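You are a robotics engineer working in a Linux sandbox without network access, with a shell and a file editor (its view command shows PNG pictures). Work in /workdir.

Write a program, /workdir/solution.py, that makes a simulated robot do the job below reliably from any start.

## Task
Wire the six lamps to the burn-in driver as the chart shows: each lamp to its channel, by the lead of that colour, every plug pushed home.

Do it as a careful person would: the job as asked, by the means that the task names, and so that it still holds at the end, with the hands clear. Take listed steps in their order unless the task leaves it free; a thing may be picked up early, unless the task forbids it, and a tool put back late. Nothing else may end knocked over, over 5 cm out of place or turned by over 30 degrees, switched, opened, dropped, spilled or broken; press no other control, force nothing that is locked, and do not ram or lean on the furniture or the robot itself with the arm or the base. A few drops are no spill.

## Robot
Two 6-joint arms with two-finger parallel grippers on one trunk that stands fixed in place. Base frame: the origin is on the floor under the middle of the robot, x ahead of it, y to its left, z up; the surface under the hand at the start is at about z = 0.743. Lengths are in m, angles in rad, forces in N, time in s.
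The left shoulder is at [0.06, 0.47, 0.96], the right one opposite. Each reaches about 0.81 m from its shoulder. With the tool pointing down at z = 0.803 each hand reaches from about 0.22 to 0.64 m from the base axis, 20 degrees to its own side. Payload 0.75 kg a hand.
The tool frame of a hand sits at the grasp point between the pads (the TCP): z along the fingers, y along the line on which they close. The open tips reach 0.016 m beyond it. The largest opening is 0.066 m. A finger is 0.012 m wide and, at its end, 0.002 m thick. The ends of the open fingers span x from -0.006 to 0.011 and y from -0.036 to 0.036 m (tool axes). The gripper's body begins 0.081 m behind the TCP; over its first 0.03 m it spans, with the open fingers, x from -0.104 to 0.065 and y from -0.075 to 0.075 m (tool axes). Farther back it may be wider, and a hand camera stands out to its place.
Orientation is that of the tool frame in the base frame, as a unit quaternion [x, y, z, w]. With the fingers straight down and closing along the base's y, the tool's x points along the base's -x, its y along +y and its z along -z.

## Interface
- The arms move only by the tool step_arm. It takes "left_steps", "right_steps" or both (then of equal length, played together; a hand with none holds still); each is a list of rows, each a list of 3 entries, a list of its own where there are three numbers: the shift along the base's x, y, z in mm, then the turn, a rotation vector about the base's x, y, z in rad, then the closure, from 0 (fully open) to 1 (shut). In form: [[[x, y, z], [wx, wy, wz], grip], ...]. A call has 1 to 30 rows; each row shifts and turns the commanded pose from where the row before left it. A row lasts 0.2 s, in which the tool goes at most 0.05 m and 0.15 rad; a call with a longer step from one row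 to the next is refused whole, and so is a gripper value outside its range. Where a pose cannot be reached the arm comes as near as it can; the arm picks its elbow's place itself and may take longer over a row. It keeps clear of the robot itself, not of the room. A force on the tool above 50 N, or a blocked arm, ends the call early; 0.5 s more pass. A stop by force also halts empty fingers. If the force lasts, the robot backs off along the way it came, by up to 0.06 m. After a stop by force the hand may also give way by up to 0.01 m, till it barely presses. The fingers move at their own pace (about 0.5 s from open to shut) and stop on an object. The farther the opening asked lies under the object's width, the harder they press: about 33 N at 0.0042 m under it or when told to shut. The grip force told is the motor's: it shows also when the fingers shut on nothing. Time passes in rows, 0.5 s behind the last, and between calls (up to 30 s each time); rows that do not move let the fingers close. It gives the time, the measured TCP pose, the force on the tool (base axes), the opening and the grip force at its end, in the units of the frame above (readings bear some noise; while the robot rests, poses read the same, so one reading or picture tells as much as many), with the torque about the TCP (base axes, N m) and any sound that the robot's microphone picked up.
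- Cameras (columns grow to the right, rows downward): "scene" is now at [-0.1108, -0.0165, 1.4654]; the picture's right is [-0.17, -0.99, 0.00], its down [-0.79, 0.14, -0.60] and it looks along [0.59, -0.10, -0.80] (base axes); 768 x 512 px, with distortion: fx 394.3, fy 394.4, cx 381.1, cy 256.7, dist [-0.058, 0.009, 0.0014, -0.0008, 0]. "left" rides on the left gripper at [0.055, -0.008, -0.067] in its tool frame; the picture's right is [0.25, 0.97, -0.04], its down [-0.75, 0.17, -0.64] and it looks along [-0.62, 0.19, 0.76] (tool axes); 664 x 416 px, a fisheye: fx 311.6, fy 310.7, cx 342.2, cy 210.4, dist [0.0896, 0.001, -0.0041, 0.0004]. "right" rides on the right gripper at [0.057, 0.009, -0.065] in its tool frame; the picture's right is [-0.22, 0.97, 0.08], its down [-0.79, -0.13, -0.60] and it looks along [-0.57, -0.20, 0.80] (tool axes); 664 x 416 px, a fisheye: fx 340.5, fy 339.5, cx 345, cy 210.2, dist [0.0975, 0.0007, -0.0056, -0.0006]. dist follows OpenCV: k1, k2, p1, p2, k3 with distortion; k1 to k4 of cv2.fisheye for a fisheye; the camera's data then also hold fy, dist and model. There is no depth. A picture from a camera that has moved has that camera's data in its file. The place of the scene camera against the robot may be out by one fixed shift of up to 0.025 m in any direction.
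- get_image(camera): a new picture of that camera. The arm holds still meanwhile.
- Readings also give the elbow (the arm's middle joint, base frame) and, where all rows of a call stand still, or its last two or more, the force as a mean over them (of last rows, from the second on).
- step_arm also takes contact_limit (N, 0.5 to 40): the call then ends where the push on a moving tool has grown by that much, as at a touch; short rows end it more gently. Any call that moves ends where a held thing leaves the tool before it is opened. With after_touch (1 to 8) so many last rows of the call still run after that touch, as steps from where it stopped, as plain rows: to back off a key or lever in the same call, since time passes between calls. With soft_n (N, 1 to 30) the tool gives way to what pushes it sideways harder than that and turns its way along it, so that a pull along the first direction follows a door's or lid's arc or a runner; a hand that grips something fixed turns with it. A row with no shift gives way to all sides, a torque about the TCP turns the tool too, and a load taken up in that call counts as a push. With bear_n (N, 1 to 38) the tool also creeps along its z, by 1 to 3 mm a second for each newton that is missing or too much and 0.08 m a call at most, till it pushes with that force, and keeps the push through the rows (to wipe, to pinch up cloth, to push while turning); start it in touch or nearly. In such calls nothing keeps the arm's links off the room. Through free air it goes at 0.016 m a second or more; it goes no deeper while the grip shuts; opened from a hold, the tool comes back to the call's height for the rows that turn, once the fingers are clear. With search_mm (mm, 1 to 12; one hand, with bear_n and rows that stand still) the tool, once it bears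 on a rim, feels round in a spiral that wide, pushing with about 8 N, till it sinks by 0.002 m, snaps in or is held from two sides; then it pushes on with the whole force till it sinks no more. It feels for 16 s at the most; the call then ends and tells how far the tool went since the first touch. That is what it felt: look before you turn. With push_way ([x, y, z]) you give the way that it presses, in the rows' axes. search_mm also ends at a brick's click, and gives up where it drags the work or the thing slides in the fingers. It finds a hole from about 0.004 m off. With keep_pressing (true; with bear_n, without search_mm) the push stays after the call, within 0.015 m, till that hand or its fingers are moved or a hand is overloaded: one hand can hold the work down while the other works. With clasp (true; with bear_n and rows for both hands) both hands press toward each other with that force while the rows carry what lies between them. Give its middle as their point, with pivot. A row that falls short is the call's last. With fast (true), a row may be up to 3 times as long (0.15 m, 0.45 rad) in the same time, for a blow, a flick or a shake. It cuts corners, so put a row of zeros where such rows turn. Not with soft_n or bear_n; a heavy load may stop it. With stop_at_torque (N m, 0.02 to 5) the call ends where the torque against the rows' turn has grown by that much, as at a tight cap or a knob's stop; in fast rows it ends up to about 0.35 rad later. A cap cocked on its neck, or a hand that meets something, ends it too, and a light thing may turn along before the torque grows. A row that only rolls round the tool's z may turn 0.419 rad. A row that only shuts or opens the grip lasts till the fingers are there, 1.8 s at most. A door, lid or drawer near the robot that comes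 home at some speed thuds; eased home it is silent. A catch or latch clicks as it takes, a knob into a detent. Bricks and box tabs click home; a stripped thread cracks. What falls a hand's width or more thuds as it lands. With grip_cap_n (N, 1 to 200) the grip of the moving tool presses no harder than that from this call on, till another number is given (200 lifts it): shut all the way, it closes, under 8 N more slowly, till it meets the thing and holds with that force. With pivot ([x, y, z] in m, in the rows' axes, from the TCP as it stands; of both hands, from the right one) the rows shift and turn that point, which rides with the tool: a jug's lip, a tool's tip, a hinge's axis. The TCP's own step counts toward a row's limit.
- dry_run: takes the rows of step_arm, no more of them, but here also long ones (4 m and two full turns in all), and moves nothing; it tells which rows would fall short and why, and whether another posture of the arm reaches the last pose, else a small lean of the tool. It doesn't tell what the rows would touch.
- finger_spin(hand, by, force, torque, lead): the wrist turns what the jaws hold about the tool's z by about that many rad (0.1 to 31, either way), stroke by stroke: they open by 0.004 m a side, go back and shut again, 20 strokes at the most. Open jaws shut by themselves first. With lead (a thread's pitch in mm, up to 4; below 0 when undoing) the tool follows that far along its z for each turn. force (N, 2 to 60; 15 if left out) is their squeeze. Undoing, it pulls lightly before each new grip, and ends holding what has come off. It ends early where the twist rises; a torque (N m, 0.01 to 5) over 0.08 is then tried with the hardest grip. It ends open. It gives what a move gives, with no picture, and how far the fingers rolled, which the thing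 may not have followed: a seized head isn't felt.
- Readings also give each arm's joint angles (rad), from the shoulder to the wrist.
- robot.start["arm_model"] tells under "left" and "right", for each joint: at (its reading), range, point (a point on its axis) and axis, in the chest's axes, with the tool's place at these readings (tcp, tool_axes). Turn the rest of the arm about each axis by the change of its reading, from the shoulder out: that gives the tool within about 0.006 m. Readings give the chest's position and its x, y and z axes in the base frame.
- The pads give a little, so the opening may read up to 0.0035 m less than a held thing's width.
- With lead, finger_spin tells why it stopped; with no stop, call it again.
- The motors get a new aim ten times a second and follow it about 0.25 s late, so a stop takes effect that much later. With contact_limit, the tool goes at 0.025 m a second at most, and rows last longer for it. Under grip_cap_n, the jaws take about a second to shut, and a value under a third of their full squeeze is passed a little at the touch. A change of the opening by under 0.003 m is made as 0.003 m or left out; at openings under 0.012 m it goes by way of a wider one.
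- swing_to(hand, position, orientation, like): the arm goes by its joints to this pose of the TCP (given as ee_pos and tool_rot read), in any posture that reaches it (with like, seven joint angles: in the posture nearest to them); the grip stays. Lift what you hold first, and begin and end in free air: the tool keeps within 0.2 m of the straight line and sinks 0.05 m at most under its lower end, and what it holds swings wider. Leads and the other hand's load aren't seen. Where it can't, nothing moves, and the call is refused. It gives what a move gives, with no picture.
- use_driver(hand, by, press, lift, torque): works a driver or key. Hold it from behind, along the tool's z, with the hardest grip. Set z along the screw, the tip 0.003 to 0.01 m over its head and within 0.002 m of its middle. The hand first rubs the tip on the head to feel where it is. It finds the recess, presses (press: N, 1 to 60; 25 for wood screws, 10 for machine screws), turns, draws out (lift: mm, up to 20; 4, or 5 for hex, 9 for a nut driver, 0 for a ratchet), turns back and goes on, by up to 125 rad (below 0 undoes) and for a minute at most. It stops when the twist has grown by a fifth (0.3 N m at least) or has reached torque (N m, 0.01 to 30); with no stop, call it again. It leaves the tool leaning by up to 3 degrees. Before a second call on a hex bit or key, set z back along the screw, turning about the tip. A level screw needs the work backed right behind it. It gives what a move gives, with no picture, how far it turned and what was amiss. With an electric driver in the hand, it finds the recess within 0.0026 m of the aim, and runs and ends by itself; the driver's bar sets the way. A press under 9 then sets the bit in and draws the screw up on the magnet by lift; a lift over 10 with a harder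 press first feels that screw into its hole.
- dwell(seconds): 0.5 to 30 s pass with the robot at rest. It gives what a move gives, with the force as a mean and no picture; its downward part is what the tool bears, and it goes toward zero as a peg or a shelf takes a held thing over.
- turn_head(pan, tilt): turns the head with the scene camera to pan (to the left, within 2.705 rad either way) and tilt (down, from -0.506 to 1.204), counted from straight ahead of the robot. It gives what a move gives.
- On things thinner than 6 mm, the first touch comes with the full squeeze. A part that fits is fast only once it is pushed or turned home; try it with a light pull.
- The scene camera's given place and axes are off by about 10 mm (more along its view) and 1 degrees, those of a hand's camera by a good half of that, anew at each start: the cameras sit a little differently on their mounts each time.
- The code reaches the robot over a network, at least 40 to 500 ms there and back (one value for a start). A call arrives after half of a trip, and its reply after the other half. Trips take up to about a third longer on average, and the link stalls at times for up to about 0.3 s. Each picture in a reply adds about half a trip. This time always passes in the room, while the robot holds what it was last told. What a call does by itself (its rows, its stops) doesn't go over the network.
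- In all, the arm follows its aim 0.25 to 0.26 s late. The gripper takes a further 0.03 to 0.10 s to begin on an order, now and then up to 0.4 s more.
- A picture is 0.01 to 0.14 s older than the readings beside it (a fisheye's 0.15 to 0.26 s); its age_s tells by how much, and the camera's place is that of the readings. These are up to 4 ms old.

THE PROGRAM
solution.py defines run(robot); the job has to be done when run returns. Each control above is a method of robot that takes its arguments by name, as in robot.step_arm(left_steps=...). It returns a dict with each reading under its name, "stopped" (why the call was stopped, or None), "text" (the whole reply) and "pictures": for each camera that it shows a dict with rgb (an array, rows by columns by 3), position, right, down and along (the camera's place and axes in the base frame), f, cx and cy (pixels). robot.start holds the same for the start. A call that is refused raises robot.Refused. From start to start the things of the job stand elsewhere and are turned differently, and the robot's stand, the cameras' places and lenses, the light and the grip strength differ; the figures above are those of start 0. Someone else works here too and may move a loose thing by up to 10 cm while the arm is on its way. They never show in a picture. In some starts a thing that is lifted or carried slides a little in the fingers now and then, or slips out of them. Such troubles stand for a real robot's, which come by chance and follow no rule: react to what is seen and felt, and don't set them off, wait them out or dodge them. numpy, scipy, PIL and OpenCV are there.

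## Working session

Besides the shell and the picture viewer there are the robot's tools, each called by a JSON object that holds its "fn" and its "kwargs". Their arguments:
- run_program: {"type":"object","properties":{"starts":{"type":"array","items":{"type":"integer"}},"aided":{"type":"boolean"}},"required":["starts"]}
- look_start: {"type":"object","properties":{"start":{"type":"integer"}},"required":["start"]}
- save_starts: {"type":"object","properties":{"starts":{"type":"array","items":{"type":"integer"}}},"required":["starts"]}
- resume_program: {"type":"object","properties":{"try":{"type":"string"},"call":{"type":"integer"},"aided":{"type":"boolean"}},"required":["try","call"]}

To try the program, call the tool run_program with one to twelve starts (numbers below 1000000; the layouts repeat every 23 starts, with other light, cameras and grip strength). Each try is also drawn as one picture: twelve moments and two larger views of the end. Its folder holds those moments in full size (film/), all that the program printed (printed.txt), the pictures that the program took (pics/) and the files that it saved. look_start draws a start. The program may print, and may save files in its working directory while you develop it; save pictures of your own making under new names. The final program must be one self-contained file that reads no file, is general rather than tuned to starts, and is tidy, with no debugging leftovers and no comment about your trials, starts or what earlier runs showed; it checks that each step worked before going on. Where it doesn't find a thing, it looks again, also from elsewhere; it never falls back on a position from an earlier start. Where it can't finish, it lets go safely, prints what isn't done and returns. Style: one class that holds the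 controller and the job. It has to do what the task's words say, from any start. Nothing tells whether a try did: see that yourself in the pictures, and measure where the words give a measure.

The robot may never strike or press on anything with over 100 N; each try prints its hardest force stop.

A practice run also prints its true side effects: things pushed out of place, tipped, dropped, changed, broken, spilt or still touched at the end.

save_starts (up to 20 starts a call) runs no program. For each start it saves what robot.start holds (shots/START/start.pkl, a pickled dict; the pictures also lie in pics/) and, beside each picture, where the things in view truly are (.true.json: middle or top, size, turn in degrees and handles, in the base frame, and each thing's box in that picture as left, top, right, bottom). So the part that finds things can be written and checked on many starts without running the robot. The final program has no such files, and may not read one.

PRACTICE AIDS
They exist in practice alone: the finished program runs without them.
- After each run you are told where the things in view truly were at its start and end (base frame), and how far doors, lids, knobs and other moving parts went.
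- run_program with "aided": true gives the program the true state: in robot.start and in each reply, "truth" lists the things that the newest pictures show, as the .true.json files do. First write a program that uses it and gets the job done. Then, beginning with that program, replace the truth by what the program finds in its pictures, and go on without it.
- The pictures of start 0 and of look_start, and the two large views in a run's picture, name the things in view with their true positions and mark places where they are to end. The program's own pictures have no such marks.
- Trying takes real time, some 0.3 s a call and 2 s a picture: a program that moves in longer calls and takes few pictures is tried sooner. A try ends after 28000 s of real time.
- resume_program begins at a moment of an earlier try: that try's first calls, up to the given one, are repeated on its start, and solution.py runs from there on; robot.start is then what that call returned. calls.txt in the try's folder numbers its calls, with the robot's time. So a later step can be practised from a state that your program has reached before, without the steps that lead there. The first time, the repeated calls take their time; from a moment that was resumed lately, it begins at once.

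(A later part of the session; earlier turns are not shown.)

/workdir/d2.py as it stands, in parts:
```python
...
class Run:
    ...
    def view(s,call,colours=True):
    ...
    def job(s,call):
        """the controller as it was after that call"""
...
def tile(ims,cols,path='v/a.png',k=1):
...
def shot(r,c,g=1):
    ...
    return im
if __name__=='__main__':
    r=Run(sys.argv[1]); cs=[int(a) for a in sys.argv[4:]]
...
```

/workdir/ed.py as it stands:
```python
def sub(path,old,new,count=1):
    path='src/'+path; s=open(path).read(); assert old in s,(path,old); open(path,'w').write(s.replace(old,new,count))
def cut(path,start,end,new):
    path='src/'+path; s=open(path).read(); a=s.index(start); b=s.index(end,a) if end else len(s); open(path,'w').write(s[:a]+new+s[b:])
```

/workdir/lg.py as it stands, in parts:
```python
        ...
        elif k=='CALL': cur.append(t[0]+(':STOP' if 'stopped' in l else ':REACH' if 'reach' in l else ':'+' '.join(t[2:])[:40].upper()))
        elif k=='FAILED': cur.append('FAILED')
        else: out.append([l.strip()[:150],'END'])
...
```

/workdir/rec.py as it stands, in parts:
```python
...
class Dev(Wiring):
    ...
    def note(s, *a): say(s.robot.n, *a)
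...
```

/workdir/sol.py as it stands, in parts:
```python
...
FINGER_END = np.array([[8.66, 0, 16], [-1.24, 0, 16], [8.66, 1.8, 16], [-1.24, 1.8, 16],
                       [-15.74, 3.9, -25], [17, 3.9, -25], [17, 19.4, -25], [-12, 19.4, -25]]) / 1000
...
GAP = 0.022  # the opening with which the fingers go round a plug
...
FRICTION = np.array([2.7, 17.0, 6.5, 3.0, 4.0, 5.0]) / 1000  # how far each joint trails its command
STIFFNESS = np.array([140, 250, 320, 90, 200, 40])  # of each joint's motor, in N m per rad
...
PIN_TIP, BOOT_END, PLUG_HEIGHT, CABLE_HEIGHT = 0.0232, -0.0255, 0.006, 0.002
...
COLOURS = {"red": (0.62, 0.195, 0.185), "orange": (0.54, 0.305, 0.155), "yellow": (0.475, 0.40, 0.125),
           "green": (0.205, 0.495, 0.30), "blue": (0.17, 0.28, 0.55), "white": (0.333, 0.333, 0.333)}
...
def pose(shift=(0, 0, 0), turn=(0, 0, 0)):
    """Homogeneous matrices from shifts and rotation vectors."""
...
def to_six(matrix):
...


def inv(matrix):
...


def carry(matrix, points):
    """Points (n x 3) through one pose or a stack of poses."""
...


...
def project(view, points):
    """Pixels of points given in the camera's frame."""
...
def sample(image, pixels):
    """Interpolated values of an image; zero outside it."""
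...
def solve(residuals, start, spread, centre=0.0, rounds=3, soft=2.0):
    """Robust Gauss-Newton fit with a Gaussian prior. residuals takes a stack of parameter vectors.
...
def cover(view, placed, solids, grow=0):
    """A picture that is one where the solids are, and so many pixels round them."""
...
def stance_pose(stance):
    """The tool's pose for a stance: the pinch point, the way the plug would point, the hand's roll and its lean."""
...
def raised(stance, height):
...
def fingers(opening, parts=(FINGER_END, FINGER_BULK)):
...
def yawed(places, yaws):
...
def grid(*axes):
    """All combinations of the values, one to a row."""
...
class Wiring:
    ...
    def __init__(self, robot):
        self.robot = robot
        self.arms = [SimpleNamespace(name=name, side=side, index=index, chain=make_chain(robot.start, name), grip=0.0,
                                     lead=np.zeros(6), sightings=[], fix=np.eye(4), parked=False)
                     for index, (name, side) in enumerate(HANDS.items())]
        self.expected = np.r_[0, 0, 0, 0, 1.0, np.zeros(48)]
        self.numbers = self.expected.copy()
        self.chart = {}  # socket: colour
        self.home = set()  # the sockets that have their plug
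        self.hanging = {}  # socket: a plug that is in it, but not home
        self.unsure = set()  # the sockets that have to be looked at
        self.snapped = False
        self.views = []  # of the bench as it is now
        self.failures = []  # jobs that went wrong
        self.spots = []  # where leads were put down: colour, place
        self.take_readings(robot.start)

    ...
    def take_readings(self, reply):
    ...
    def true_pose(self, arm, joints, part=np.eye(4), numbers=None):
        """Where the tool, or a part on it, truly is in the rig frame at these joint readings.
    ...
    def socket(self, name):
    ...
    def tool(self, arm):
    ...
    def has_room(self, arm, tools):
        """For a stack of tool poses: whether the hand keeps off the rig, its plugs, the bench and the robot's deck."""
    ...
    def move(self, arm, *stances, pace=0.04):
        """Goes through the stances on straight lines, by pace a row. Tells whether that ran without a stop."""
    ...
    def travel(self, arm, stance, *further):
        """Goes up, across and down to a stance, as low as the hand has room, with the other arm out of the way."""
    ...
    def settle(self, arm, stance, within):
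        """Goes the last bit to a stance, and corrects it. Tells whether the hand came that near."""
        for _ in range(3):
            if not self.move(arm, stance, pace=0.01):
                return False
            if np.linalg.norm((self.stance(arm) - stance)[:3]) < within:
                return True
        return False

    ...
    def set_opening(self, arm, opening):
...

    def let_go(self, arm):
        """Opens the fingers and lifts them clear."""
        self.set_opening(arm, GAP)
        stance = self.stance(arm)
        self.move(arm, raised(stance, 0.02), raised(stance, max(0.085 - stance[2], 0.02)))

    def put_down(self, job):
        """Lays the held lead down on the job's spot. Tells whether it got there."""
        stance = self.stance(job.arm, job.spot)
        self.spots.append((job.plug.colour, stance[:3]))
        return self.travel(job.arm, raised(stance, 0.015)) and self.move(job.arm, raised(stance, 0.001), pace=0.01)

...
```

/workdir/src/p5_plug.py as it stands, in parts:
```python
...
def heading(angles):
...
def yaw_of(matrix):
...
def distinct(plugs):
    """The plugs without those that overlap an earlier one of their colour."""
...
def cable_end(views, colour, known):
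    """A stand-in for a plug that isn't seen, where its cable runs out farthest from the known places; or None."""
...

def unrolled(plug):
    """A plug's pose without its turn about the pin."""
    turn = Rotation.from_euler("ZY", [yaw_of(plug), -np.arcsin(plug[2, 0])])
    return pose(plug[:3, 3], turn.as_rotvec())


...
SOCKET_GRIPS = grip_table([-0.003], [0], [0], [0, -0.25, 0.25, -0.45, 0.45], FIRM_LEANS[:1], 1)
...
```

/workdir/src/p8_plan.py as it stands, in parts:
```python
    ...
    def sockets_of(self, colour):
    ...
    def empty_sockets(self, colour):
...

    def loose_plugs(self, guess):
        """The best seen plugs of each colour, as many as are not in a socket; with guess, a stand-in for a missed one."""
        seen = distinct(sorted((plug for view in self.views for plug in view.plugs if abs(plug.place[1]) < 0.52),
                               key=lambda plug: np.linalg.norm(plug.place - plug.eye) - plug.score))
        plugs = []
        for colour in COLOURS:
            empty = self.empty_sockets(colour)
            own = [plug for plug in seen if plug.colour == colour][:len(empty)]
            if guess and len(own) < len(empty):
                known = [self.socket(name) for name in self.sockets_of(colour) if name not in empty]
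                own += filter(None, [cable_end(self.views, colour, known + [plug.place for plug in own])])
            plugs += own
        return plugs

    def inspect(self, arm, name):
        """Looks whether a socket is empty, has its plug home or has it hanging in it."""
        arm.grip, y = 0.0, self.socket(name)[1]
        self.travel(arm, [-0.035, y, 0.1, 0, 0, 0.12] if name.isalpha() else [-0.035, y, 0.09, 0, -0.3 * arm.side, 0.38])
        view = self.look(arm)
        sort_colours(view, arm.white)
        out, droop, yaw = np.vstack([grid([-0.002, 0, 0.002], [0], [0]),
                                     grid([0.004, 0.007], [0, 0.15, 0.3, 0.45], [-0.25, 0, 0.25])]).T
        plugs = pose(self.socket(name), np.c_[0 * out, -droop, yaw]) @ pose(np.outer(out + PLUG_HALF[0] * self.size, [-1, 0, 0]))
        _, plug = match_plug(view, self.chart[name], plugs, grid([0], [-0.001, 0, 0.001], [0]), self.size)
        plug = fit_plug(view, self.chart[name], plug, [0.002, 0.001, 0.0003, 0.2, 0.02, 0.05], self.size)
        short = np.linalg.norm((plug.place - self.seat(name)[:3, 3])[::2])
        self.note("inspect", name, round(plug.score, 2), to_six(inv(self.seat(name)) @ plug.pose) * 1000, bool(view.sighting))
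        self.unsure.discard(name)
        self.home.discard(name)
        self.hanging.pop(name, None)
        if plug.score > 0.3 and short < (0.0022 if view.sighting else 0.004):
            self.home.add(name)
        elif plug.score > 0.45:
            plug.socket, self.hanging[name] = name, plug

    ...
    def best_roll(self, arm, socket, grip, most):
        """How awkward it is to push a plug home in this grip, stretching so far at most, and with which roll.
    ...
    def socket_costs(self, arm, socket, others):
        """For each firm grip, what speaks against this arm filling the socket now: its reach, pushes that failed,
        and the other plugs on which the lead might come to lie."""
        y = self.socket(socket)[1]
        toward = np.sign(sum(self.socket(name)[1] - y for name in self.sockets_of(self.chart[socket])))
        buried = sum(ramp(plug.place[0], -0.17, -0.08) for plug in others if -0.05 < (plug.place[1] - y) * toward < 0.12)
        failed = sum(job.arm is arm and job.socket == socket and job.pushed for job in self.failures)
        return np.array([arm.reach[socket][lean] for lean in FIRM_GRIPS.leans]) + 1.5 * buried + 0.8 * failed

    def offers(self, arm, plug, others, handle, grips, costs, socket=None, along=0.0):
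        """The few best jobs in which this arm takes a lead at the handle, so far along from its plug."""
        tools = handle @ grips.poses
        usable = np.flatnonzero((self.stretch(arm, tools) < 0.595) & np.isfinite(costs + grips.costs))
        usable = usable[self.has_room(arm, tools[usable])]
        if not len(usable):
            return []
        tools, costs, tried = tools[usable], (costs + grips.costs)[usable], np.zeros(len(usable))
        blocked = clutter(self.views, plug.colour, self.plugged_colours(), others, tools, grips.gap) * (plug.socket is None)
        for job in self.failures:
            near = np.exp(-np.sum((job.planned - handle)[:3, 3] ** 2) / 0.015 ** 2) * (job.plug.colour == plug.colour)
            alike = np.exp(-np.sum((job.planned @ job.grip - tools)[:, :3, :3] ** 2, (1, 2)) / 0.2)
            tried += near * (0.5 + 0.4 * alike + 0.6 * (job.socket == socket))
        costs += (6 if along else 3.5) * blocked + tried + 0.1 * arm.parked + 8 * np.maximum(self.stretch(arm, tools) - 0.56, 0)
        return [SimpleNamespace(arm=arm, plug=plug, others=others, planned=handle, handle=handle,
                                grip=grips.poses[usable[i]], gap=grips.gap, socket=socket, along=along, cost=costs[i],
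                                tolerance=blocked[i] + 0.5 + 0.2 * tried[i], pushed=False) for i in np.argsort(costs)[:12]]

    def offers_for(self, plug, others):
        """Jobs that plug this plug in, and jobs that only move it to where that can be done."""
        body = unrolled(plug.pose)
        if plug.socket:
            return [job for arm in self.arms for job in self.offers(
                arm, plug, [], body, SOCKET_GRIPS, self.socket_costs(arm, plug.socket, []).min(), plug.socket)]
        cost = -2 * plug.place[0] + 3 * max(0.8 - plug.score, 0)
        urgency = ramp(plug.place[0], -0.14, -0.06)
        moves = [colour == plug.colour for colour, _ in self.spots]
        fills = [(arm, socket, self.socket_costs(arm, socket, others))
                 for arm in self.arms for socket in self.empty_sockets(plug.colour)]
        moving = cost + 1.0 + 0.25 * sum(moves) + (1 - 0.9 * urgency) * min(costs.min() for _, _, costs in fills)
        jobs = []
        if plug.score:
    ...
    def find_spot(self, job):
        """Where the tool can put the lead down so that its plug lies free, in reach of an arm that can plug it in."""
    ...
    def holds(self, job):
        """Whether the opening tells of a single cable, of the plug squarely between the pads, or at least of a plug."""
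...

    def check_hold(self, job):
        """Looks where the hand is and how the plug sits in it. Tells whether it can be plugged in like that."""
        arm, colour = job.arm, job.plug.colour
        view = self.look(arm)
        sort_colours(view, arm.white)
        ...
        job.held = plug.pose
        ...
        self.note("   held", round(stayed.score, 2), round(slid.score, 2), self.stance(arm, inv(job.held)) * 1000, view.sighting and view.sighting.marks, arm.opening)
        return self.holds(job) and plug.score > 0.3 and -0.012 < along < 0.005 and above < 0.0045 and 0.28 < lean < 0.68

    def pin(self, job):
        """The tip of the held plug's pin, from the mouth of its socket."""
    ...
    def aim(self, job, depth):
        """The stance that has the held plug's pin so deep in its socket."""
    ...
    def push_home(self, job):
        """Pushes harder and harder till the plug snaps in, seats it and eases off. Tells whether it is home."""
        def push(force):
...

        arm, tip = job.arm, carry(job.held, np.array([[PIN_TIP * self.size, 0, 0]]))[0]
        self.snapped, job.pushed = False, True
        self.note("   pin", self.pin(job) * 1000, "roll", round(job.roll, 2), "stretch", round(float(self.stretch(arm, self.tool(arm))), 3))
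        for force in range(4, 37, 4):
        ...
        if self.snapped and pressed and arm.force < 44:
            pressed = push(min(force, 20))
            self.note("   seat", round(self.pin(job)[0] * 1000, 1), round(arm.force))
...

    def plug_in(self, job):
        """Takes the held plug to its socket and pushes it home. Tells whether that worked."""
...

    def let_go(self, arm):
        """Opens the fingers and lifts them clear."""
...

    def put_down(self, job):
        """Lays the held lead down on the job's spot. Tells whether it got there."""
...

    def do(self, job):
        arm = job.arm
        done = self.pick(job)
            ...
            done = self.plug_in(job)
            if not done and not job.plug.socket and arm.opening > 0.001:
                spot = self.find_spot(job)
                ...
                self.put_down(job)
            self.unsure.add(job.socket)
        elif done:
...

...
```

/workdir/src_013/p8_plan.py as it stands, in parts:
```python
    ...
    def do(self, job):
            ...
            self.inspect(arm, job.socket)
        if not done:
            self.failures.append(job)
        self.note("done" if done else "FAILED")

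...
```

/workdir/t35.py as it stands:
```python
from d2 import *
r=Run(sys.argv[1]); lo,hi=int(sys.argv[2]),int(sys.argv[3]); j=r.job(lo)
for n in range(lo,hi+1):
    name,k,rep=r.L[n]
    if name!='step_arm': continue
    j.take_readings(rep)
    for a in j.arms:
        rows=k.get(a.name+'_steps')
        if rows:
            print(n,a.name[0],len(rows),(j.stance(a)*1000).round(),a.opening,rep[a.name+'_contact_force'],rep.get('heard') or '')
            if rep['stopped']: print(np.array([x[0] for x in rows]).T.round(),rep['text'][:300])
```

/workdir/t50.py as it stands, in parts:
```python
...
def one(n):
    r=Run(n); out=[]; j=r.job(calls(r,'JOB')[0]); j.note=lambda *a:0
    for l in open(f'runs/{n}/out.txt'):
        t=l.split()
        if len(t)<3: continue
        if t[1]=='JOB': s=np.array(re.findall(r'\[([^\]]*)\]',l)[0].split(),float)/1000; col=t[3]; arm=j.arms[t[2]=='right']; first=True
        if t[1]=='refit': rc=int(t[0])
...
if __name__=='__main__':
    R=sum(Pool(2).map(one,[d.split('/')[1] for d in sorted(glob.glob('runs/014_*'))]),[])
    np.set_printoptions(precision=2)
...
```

View /workdir/v/a.png

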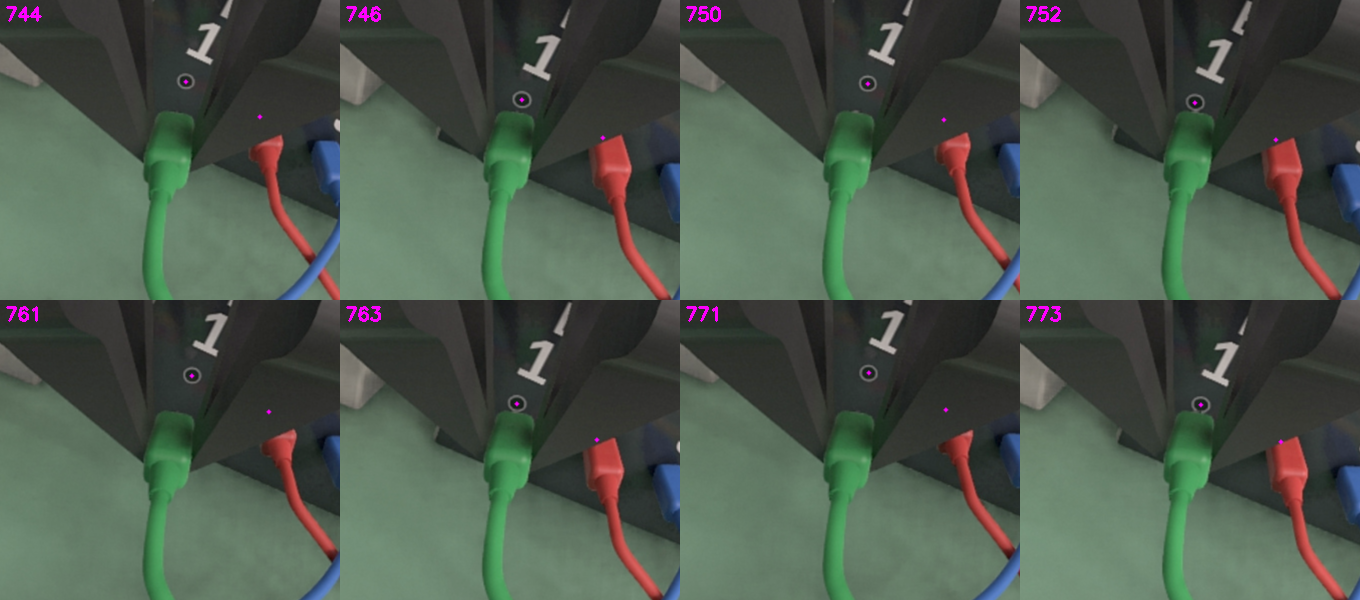

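```bash
cd /workdir && export OMP_NUM_THREADS=1 OPENBLAS_NUM_THREADS=1; cat > t51.py <<'E'
from d2 import *
np.set_printoptions(precision=1)
for n,lo,hi in (('49',754,759),('49',765,769),('49',775,783),('56',509,516),('49',234,241)):
    r=Run('014_start'+n); j=r.job(lo); v=r.looks[max(c for c in r.looks if c<=lo)]; a=j.arms[v['hand']=='right']
    a.fix=v['camera']@inv(j.true_pose(a,v['joints'],a.mount))
    T=j.true_pose(a,a.joints+np.vstack([np.zeros(6),1e-5*np.eye(6)]))
    J=np.c_[(T[1:]-T[0])[:,:3,3],to_six(T[1:]@inv(T[0]))[:,3:]].T/1e-5
    dq=np.linalg.solve(J,[1,0,0,0,0,0]); print(n,lo,a.name,'q',a.joints,'mrad/mm',dq)
    print(' reading per joint friction',[(np.linalg.solve(J.T,np.eye(6)[i]*FRICTION*STIFFNESS*np.sign(dq))[:3]).round().astype(int).tolist() for i in range(6)])
    q0=a.joints
    for c in range(lo,hi+1):
        x=r.L[c][2]; j.take_readings(x); F=np.r_[x[a.name+'_contact_force'],x[a.name+'_wrist_torque']]; R=yawed(np.zeros(3),-j.numbers[3])[:3,:3]
        print('  ',c,F[:3],'lead',-J.T@np.r_[R@F[:3],R@F[3:]]/STIFFNESS*1000,'dq',(a.joints-q0)*1000,x.get('heard') or '')
E
python3 t51.py
```

```text
49 754 left q [0.6 0.8 1.3 0.2 0.6 0.6] mrad/mm [-1.1  2.6 -5.1  0.7  2.6 -1.5]
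 reading per joint friction [[0, 1, 0], [11, -7, -8], [11, -7, 1], [0, 0, 0], [2, -1, 2], [0, 1, 0]]
   754 [-16.5  10.    2.8] lead [ -9.2  -3.6 -15.5  -0.7 -14.3   0.8] dq [0. 0. 0. 0. 0. 0.] 
   755 [-9.8  4.8  3. ] lead [-9.5  0.7 -7.6 -2.2 -8.3  0.1] dq [-8.5  1.8 -3.9  1.5 -1.9 -7.1] 
   756 [-28.8  14.5   5.4] lead [-25.9  -4.7 -25.2  -6.4 -24.2  -1.6] dq [-10.    6.8 -17.7   6.8  17.2 -13.9] 
   757 [-36.7  17.5   6.3] lead [-36.4  -7.2 -32.2 -10.  -30.7  -3.1] dq [-10.3   9.4 -23.9   8.5  23.3  -9.2] 
   758 [-33.  13.   5.] lead [-41.8  -8.3 -29.  -13.1 -28.1  -5.3] dq [-10.3   9.8 -24.7   8.6  23.6  -7.1] 
   759 [ 3.5 -0.9  1.7] lead [ 6.3  4.9  4.3 -0.1  2.2 -2.4] dq [ -9.4  11.6 -29.6   6.4  31.1  -6.5] 
49 765 left q [0.6 0.8 1.3 0.2 0.6 0.6] mrad/mm [-1.1  2.6 -5.1  0.7  2.6 -1.5]
 reading per joint friction [[0, 1, 0], [11, -7, -8], [11, -7, 1], [0, 0, 0], [2, -1, 2], [0, 1, 0]]
   765 [-16.4  10.5   3.1] lead [ -7.2  -3.1 -15.5  -0.9 -14.5   0. ] dq [0. 0. 0. 0. 0. 0.] 
   766 [-19.8  10.5   3.7] lead [-16.3  -3.1 -17.4  -3.1 -16.4   0.6] dq [ -7.7   4.3 -13.9   5.7  11.3  -3.3] 
   767 [-34.2  17.5   7.8] lead [-29.   -2.3 -28.6  -8.8 -28.2  -5.3] dq [ -7.9   9.5 -26.2   5.7  24.7  -3.5] 
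   768 [-36.4  15.4  10.3] lead [-42.3   1.8 -27.6 -11.8 -29.6  -3.8] dq [ -9.2  12.3 -32.8  11.3  32.9  -5.1] 
   769 [ 4.8 -3.   1.2] lead [ 2.4  4.9  6.  -1.3  3.8 -2.2] dq [ -7.5  11.9 -33.    9.3  35.1  -1.2] 
49 775 left q [0.6 0.8 1.3 0.2 0.6 0.6] mrad/mm [-1.1  2.6 -5.2  0.7  2.6 -1.5]
 reading per joint friction [[0, 1, 0], [11, -7, -8], [11, -7, 1], [0, 0, 0], [2, -1, 2], [0, 1, 0]]
   775 [-16.7  10.5   3.7] lead [ -8.   -1.6 -14.9  -0.5 -14.1   0.9] dq [0. 0. 0. 0. 0. 0.] 
   776 [-18.9  11.9   3.1] lead [ -9.6  -5.3 -18.7  -0.1 -17.5   2.7] dq [-7.1  1.8 -9.5  3.   8.9 -7.2] 
   777 [-26.2  10.5   2.8] lead [-32.9  -8.5 -23.7  -9.2 -21.7  -2. ] dq [ -8.   14.3 -28.4  10.3  19.1 -14.1] 
   778 [-27.7   9.9   0.8] lead [-39.2 -14.1 -26.9 -10.5 -23.7  -1. ] dq [ -9.1  20.4 -37.4  14.5  20.4 -19. ] 
   779 [-33.1   9.9   1.1] lead [-53.6 -16.1 -31.  -13.9 -27.7  -0. ] dq [-11.3  24.7 -44.7  19.5  24.2 -29.9] 
   780 [-38.5  11.9   0. ] lead [-60.  -21.  -37.  -18.9 -31.8  -5.9] dq [-12.1  30.  -56.8  17.4  34.8 -22.8] 
   781 [-33.4   5.7   4.4] lead [-68.7  -9.4 -27.2 -20.9 -27.8  -3.6] dq [-12.2  32.4 -62.6  17.3  41.3 -22.7] 
   782 [-42.9   8.8   1.5] lead [-83.  -21.8 -39.7 -26.  -37.1  -5.7] dq [-13.7  34.9 -65.4  19.2  39.4 -30. ] 
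   783 [-8.1  6.2  2.9] lead [ 0.7  2.3 -6.  -0.2 -5.8 -2.3] dq [-13.6  36.4 -69.5  12.   41.3 -25.1] snap
56 509 left q [ 0.8  0.9  1.1 -0.1  0.4  1.1] mrad/mm [-1.3  2.5 -5.3  3.6  2.4 -4.5]
 reading per joint friction [[0, 0, 0], [11, -11, -8], [11, -11, 0], [1, 0, 0], [2, -2, 1], [1, 0, 0]]
   509 [-15.2  17.5   4.7] lead [  1.   -0.8 -14.1  -0.9 -12.8   0.3] dq [0. 0. 0. 0. 0. 0.] 
   510 [-14.6  13.2   5.3] lead [-10.1   0.4 -12.2  -4.3 -12.5  -2.3] dq [ -2.1   5.7 -12.1  13.3   6.7  -6.8] 
   511 [-21.5  13.7   5.2] lead [-34.2  -2.2 -16.1  -7.4 -14.3   0.7] dq [ -3.8   9.5 -19.1  25.1  10.7 -18.8] 
   512 [-28.6  16.5   2.3] lead [-51.3 -12.  -23.9 -10.5 -17.5   1.4] dq [ -4.3  15.2 -27.9  25.   14.  -24. ] 
   513 [-28.1  14.3   3.4] lead [-56.2 -10.7 -23.  -13.9 -18.6  -2.3] dq [ -8.2  17.5 -34.4  38.9  14.3 -38. ] 
   514 [-36.6  17.    2.2] lead [-78.5 -15.9 -29.1 -15.3 -20.7   2.1] dq [-10.   21.4 -44.9  46.   23.2 -45. ] 
   515 [-44.2  20.7   4. ] lead [-93.5 -15.6 -33.5 -18.5 -24.3   0.9] dq [ -9.4  23.6 -50.2  40.5  28.4 -42.6] 
   516 [-11.9  12.2   4. ] lead [-3.2  1.6 -9.1 -1.5 -8.1 -1.4] dq [-10.4  22.  -50.5  46.9  32.2 -49. ] 
49 234 left q [0.7 0.8 1.3 0.3 0.5 0.6] mrad/mm [-1.1  2.6 -5.1  0.4  2.6 -1.1]
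 reading per joint friction [[0, 1, 0], [11, -8, -8], [11, -8, 0], [0, 1, 0], [2, -1, 2], [0, 1, 0]]
   234 [-16.2  11.    4.1] lead [ -9.9  -0.9 -14.2   0.2 -13.7   1. ] dq [0. 0. 0. 0. 0. 0.] 
   235 [-12.7   9.9   3.8] lead [ -3.8  -1.1 -12.3  -0.9 -12.8  -2.1] dq [ -7.8  20.9 -42.5  -1.2  25.6   0.5] 
   236 [-24.5  14.    2.2] lead [-23.2 -10.3 -24.3  -5.  -21.7  -4.4] dq [ -8.7  28.6 -60.4  -2.7  42.9   2.3] 
   237 [-16.9   6.7   5.2] lead [-26.3   1.5 -12.   -5.8 -13.9  -1.8] dq [-10.8  30.  -63.6   5.5  46.4  -8.8] 
   238 [-26.    9.2   3.4] lead [-44.9  -8.1 -22.6  -9.8 -22.7  -2. ] dq [-13.7  32.7 -70.4   5.7  46.9  -8.4] 
   239 [-37.3  14.5   3.2] lead [-58.3 -13.8 -33.2 -13.5 -30.7  -6. ] dq [-14.5  36.3 -77.6   5.6  51.7  -8.5] 
   240 [-32.6   8.1  -1. ] lead [-68.4 -20.4 -31.  -15.3 -28.   -1.5] dq [-19.4  42.1 -84.4  12.3  43.2 -25.7] snap
   241 [-0.5  1.5  3.9] lead [ 4.8 10.4  4.3  0.2  3.1 -2. ] dq [-18.7  45.1 -94.    4.3  57.2 -22.9] 
```

```bash
cd /workdir && export OMP_NUM_THREADS=1 OPENBLAS_NUM_THREADS=1; cat > t52.py <<'E'
from d2 import *
from multiprocessing import Pool
def one(n):
    r=Run(n); out=[]
    for l in open(f'runs/{n}/out.txt'):
        t=l.split()
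        if len(t)<3: continue
        if t[1]=='JOB': col,sock=t[3:5]; k=0
        if t[1]=='held':
            k+=1
            if k==1: continue
            c=int(t[0]); h=inv(stance_pose(np.array(re.findall(r'\[([^\]]*)\]',l)[0].split(),float)/1000)); v=r.view(c); v.camera=v.mount
            v.hidden=cover(v,inv(v.mount),fingers(v.opening,[FINGER_END]),1)
            px=project(v,carry(inv(v.mount)@h,grid(np.arange(0.014,0.0225,0.001),np.linspace(-0.008,0.008,17),[0.006])*r.size)).reshape(9,17,2)
            seen=sample(1-v.hidden,px); rows=np.array([(sample(v.masks[q],px)*seen).sum(1)/np.maximum(seen.sum(1),2) for q in COLOURS])
            s=np.minimum(rows[:,1:],rows[:,:-1]); s[list(COLOURS).index(col),:2]=0
            if sock.isalpha(): s[5]=0
            out.append((n[-2:],c,col,sock,round(float(s.max()),2),list(COLOURS)[s.max(1).argmax()],int(s.max(0).argmax()),int(seen.sum(1).mean())))
    return out
if __name__=='__main__':
    R=sum(Pool(2).map(one,[d.split('/')[1] for d in sorted(glob.glob('runs/014_*'))]),[])
    print(len(R),np.percentile([x[-1] for x in R],[0,10,50]))
    for x in R:
        if x[4]>.1: print(x)
E
python3 t52.py
```

```text
156 [ 0.  8. 13.]
('47', 122, 'red', 'A', 0.11, 'orange', 1, 13)
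('47', 483, 'yellow', '5', 0.12, 'white', 5, 13)
('47', 548, 'orange', '4', 0.11, 'white', 3, 13)
('47', 631, 'blue', '3', 0.16, 'white', 3, 13)
('48', 729, 'green', '1', 1.0, 'red', 3, 8)
('48', 731, 'green', '1', 1.0, 'red', 1, 8)
('49', 231, 'red', '2', 0.18, 'white', 0, 16)
('49', 233, 'red', '2', 0.15, 'white', 5, 16)
('49', 353, 'blue', '3', 0.12, 'white', 4, 15)
('49', 746, 'green', '1', 0.16, 'white', 4, 15)
('49', 752, 'green', '1', 0.16, 'white', 1, 15)
('49', 763, 'green', '1', 0.15, 'white', 1, 15)
('49', 773, 'green', '1', 0.12, 'white', 4, 15)
('53', 141, 'white', '6', 0.98, 'green', 1, 14)
('53', 143, 'white', '6', 0.99, 'green', 1, 14)
('53', 153, 'white', '6', 0.99, 'green', 1, 14)
('53', 155, 'white', '6', 0.99, 'green', 1, 14)
('53', 418, 'red', '2', 0.2, 'white', 1, 13)
('56', 620, 'orange', '4', 0.15, 'white', 0, 15)
```

```bash
cd /workdir && export OMP_NUM_THREADS=1 OPENBLAS_NUM_THREADS=1; python3 - <<'E'
from ed import *
sub('p5_plug.py','''def unrolled(plug):''','''def lead_across(view, plug, colours, size):
    """Whether a lead of one of the colours lies across the pin of the held plug; poses are in the tool frame."""
    probes = grid(np.arange(0.015, 0.0225, 0.001), np.linspace(-0.008, 0.008, 17), [PLUG_HEIGHT]) * size
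    pixels = project(view, carry(inv(view.camera) @ plug, probes)).reshape(-1, 17, 2)
    seen = sample(1 - cover(view, inv(view.camera), fingers(view.opening, [FINGER_END]), 1), pixels)
    shares = [np.sum(sample(view.masks[colour], pixels) * seen, 1) / np.maximum(seen.sum(1), 2) for colour in colours]
    return any(np.minimum(share[1:], share[:-1]).max() > 0.6 for share in shares)


def unrolled(plug):''')
f='p8_plan.py'
cut(f,'''    def loose_plugs(''','''    def inspect(''','''    def loose_plugs(self, guess):
        """The best seen plugs of each colour, as many as are not in a socket; with guess, also doubtful ones."""
        seen = distinct(sorted((plug for view in self.views for plug in view.plugs if abs(plug.place[1]) < 0.52),
                               key=lambda plug: np.linalg.norm(plug.place - plug.eye) - plug.score))
        plugs = []
        for colour in COLOURS:
            empty = self.empty_sockets(colour)
            own = [plug for plug in seen if plug.colour == colour][:len(empty) + guess]
            known = [plug.place for plug in own if plug.score > 0.85]
            known += [self.socket(name) for name in self.sockets_of(colour) if name not in empty]
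            if guess and len(known) < 2:
                own += filter(None, [cable_end(self.views, colour, known)])
            plugs += own
        return plugs

''')
sub(f,"arm, plug, [], body, SOCKET_GRIPS","arm, plug, others, body, SOCKET_GRIPS")
sub(f,"job.socket == socket and job.pushed for","job.socket == socket and job.arrived for")
sub(f,"pushed=False","arrived=False")
sub(f,"        self.snapped, job.pushed = False, True\n","        self.snapped = False\n")
sub(f,"pressed = push(min(force, 20))","pressed = push(min(force, 15))")
sub(f,'''    def check_hold(self, job):
        """Looks where the hand is and how the plug sits in it. Tells whether it can be plugged in like that."""''','''    def check_hold(self, job, at_socket=False):
        """Looks where the hand is and how the plug sits in it. Tells whether it can be plugged in like that."""''')
sub(f,'''        return self.holds(job) and plug.score > 0.3''','''        showing = [colour for colour in COLOURS if colour != "white" or job.socket.isdigit()]
        if at_socket and lead_across(view, job.held, showing, self.size):
            self.note("DRAPED")
            return False
        return self.holds(job) and plug.score > 0.3''')
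cut(f,'''    def plug_in(''','''    def let_go(''','''    def bring(self, job):
        """Draws the held plug's pin from under any lead, lifts it and takes it before its socket."""
        arm = job.arm
        drawn = pose([0, 0, 0.002] - 0.014 * heading(yaw_of(job.handle))) @ self.tool(arm)
        stance = self.stance(arm, drawn if self.has_room(arm, drawn) else None)
        if not self.move(arm, stance, raised(stance, 0.045)) or not self.check_hold(job):
            return False
        _, job.roll = self.best_roll(arm, job.socket, inv(job.held), 0.595)
        return job.roll is not None and self.travel(arm, raised(self.aim(job, -0.036), 0.02), self.aim(job, -0.024))

    def plug_in(self, job):
        """Pushes the held plug home. Tells whether that worked.

        A plug that hangs in its socket is pushed on; if that has failed, it is drawn out and set in anew.
        """
        arm = job.arm
        job.arrived = bool(job.plug.socket) or self.bring(job)
        if job.plug.socket:
            job.roll = self.stance(arm)[4]
            if sum(failure.plug.socket == job.socket for failure in self.failures) % 2 == 0:
                if self.move(arm, self.aim(job, self.pin(job)[0]), pace=0.01) and self.push_home(job):
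                    return True
        for _ in range(4 * job.arrived):
            if not (self.move(arm, self.aim(job, -0.018), pace=0.01) and self.check_hold(job)
                    and self.move(arm, self.aim(job, -0.01), pace=0.005) and self.check_hold(job, at_socket=True)
                    and all(self.move(arm, self.aim(job, depth), pace=0.005) for depth in (-0.005, 0.0005))):
                return False
            if np.linalg.norm(self.pin(job)[1:]) < 0.002 and self.push_home(job):
                return True
            self.note("   AGAIN", self.pin(job) * 1000)
        return False

''')
cut(f,'''            if not done and not job.plug.socket and arm.opening''','''            self.unsure.add''','''            if not done:
                self.put_back(job)
''')
sub(f,'''    def do(self, job):
''','''    def put_back(self, job):
        """Lays a plug that didn't go home on the bench again, if it is still in the fingers."""
        if job.arrived and not self.move(job.arm, self.aim(job, -0.04), pace=0.01):
            return
        job.spot = self.find_spot(job)
        if job.spot is not None and job.arm.opening > 0.001:
            self.put_down(job)

    def do(self, job):
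''')
E
sed -i "s/elif k=='FAILED': cur.append('FAILED')/elif k in ('FAILED','DRAPED'): cur.append(k)/" lg.py
sh build.sh; awk '$1>=378 && $1<395' runs/014_start49/out.txt | cut -c1-150;  grep -n -i thud runs/01[34]*/out.txt | cut -c1-200; awk '$1>=103 && $1<125' runs/014_start54/out.txt | cut -c1-150; awk '$1>=407 && $1<430' runs/014_start56/out.txt | cut -c1-150;  awk '$1>=54 && $1<70' runs/014_start52/out.txt | cut -c1-150
```

```text
378 plugs y71(-197,136,-1.8) g63(-162,-178,1.8) w88(-230,-92,-2.2) w84(-192,-62,-1.4) missing 1
378 JOB left yellow None 0.0 1.9 0.5 [ -196   137     6 -1842     0   301] [-259  -11    0]
381    refit 0.89 0.17 [5.9 2.4 -3.5 14.6 -11.8 -6.6]
381    blocked [0.0 1.1 0.1] 0.5
383    refit 0.84 0.1 [-0.5 -0.3 1.7 23.8 2.7 -0.6]
383    blocked [1.0 1.1 0.1] 0.5
385    shut 0.0115
391    CALL heard: thud
runs/013_start20/out.txt:152:492    CALL heard: thud
runs/014_start49/out.txt:157:391    CALL heard: thud
103 plugs r98(-107,246,-1.2) r93(-138,255,-1.7) o70(-254,-70,1.8) o64(-236,-162,-1.5) y84(-193,146,-1.9) y69(-141,143,-1.7) g73(-159,-65,1.9) g68(-165
103 JOB left white 6 0.0 -0.15 0.5 [-111  -26    6 1246    0  360] False
105    refit 0.96 0.07 [-1.4 -0.7 2.8 39.2 -4.3 49.6]
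105    blocked [0.0 0.1 0.1] 0.5
107    refit 0.95 0.14 [0.3 -0.4 -0.4 1.2 -32.1 -3.7]
107    blocked [0.0 0.1 0.1] 0.5
112 FAILED
407 plugs o97(-271,-190,1.6) g99(-285,70,1.5) b58(-204,136,-1.3) b51(-216,192,1.9) w96(-125,-92,1.2) missing 0
407 JOB left orange 4 0.0 1.64 0.5 [-270 -192    6 1590    0  392] False
410    refit 1.0 0.19 [1.3 -2.3 1.7 -0.7 33.0 5.7]
410    blocked [0.0 0.1 0.1] 0.5
412    refit 1.0 0.15 [-0.9 0.4 0.1 6.6 -11.9 -1.1]
412    blocked [0.0 0.1 0.1] 0.5
417 FAILED
54 plugs r95(-228,38,-2.0) r97(-111,20,-1.5) o98(-272,-113,2.4) o97(-254,-176,1.4) y89(-234,107,-1.8) y54(-98,73,-1.4) g99(-140,-183,1.3) g98(-93,-196
54 JOB left white None 0.0 -0.99 0.5 [  -69   -23     6 -1319   199   293] [ -163   -72 -2641]
57    refit 0.85 0.16 [6.3 0.5 -1.7 104.5 29.6 -38.7]
57    blocked [0.0 0.1 0.1] 0.5
59    refit 0.79 0.07 [-3.8 -1.3 -2.5 265.8 -9.6 -3.0]
59    blocked [0.0 0.1 0.1] 0.5
62    CALL stopped in row 4 (left hand): the force on the tool passed its limit at 50 N (the readings are from after the stop); the commanded pose is 
64 FAILED
```

```bash
cd /workdir && export OMP_NUM_THREADS=1 OPENBLAS_NUM_THREADS=1; python3 t35.py 014_start49 384 392; echo; python3 t35.py 014_start54 106 111; echo; python3 t35.py 014_start56 411 416; echo;  python3 t35.py 014_start52 58 63; python3 - <<'E'
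from d2 import *
r=Run('014_start49'); cs=[c for c in r.looks if 383<=c<=394]; print(cs)
tile([shot(r,c) for c in cs[:4]]+[shot(Run('014_start54'),107),shot(Run('014_start52'),59)],3,k=.7)
E
```

```text
384 l 6 [ -197.   130.     6. -1851.     5.   313.] 0.0223 [4.2, -0.8, 5.3] 
385 l 2 [ -197.   129.     6. -1853.     4.   318.] 0.0115 [-4.6, 2.4, 5.8] 
386 l 30 [-257.   -9.   35.    2.   48.  295.] 0.0115 [2.4, -4.7, 5.3] 
387 l 3 [-257.   -8.   20.    1.   46.  296.] 0.0113 [2.7, -3.8, 4.9] 
388 l 5 [-259.  -11.    9.    0.   14.  303.] 0.0113 [4.2, -9.4, 10.3] 
389 l 2 [-260.  -11.    6.   -0.    4.  301.] 0.0202 [0.1, -0.1, 3.2] 
390 l 11 [-262.  -13.   83.   -1.   10.  295.] 0.0216 [-0.4, 1.8, -9.0] 
391 l 13 [-246.   24.  174.   25.   -7. -364.] 0.0661 [-18.8, 20.5, -3.3] thud

106 l 8 [-111.  -31.   32. 1296.  -10.  359.] 0.0224 [-1.7, 2.0, 3.6] 
108 l 6 [-115.  -24.    6. 1295.   13.  407.] 0.0224 [-12.4, 14.8, 4.3] 
109 l 4 [-110.  -31.    7. 1291.   -5.  401.] 0.0224 [-5.8, 6.8, 4.1] 
110 l 4 [-112.  -28.    4. 1289.    4.  406.] 0.0224 [16.1, -17.7, -7.9] 
111 l 2 [-112.  -28.    4. 1289.    4.  406.] 0.0224 [15.2, -17.7, -8.4] 

411 l 6 [-269. -188.   23. 1605.    5.  370.] 0.0222 [12.3, -32.1, -7.0] 
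413 l 5 [-267. -194.   15. 1587.   -7.  357.] 0.0222 [-10.8, 27.8, 4.2] 
414 l 4 [-269. -193.   11. 1597.   -4.  362.] 0.0222 [0.5, -0.7, 3.7] 
415 l 4 [-269. -189.    6. 1591.    5.  385.] 0.0222 [-12.4, 28.5, 4.3] 
416 l 2 [-269. -189.    6. 1591.    5.  385.] 0.0222 [-12.0, 27.5, 4.5] 

58 l 6 [  -71.   -16.    23. -1345.   197.   321.] 0.022 [17.6, -19.5, -5.7] 
60 l 6 [  -70.   -19.     7. -1354.   203.   315.] 0.0225 [-23.0, 25.2, 9.7] 
61 l 4 [  -70.   -19.     7. -1354.   202.   312.] 0.0225 [-21.1, 24.5, 15.1] 
62 l 4 [  -70.   -19.     6. -1358.   193.   303.] 0.0225 [11.2, -11.4, 3.7] 
[[-0.  0.  0.  0.]
 [-2. -1.  0.  0.]
 [-2. -2.  0.  0.]] clock: 132.9
left_ee_pos: [0.4752, 0.0281, 0.7667]
left_tool_rot: [0.676, 0.721, -0.039, 0.15]
left_contact_force: [11.2, -11.4, 3.7]
left_mean force: [-30.03, 35.11, 21.44]
left_wrist_torque: [0.24, 0.18, -0.09]
left_opening: 0.0225
left_grasp_force: 2.4
left_joint angles: [0.794, 0.939, 0.0, 1.087
63 l 2 [  -70.   -19.     6. -1358.   193.   303.] 0.0225 [10.9, -11.5, 4.3] 
[383, 392, 394]
```

View /workdir/v/a.png

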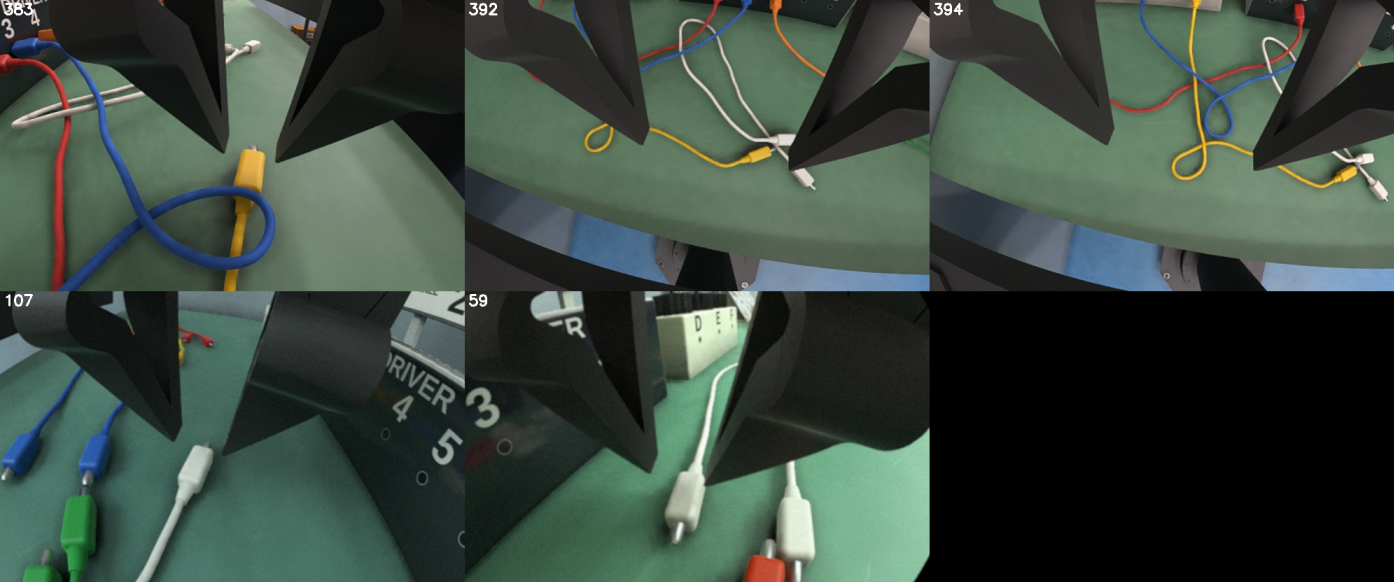

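```bash
cd /workdir && export OMP_NUM_THREADS=1 OPENBLAS_NUM_THREADS=1; python3 - <<'E'
from ed import *
cut('p8_plan.py','''    def let_go(''','''    def put_down(''','''    def let_go(self, arm):
        """Opens the fingers and lifts them clear. Given room, they open wide early, so that no plug rides up in them."""
        self.set_opening(arm, GAP)
        stance = raised(self.stance(arm), 0.02)
        self.move(arm, stance)
        if self.has_room(arm, pose([0.02, 0, 0]) @ self.tool(arm)):
            self.set_opening(arm, 0.055)
        self.move(arm, raised(stance, max(0.085 - stance[2], 0)))

''')
sub('p7_job.py','''        for _ in range(3):
            if not self.move(arm, stance, pace=0.01):
                return False
            if np.linalg.norm((self.stance(arm) - stance)[:3]) < within:''','''        for slack in (1, 1.2, 1.4, 1.6):
            if not self.move(arm, stance, pace=0.01):
                return False
            if np.linalg.norm((self.stance(arm) - stance)[:3]) < slack * within:''')
sub('p7_job.py','Tells whether the hand came that near.','Tells whether the hand came about that near.')
E
sh build.sh; cat sol.py rec.py > solution.py; python3 t40.py; python3 -m pyflakes sol.py 2>&1 | head
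```

```text
base 93
run 125
find_rig 15 MB 4.3
chart 15 MB 1.96
mount 16 MB 0.7
survey 80 MB 11.18
plugs r99(-154,-15,-1.7) r90(-15,-18,-1.7) o96(-274,-282,1.3) o94(-201,-193,1.5) y82(-202,127,-1.5) y77(-184,138,-1.6) g97(-213,73,0.7) g89(-271,90,1.1) b96(-249,173,-1.5) b95(-280,168,-1.7) w93(-128,-115,2.0) w93(-65,-72,2.0) missing 0
choose 80 MB 13.97
250
python3.13: No module named pyflakes
```

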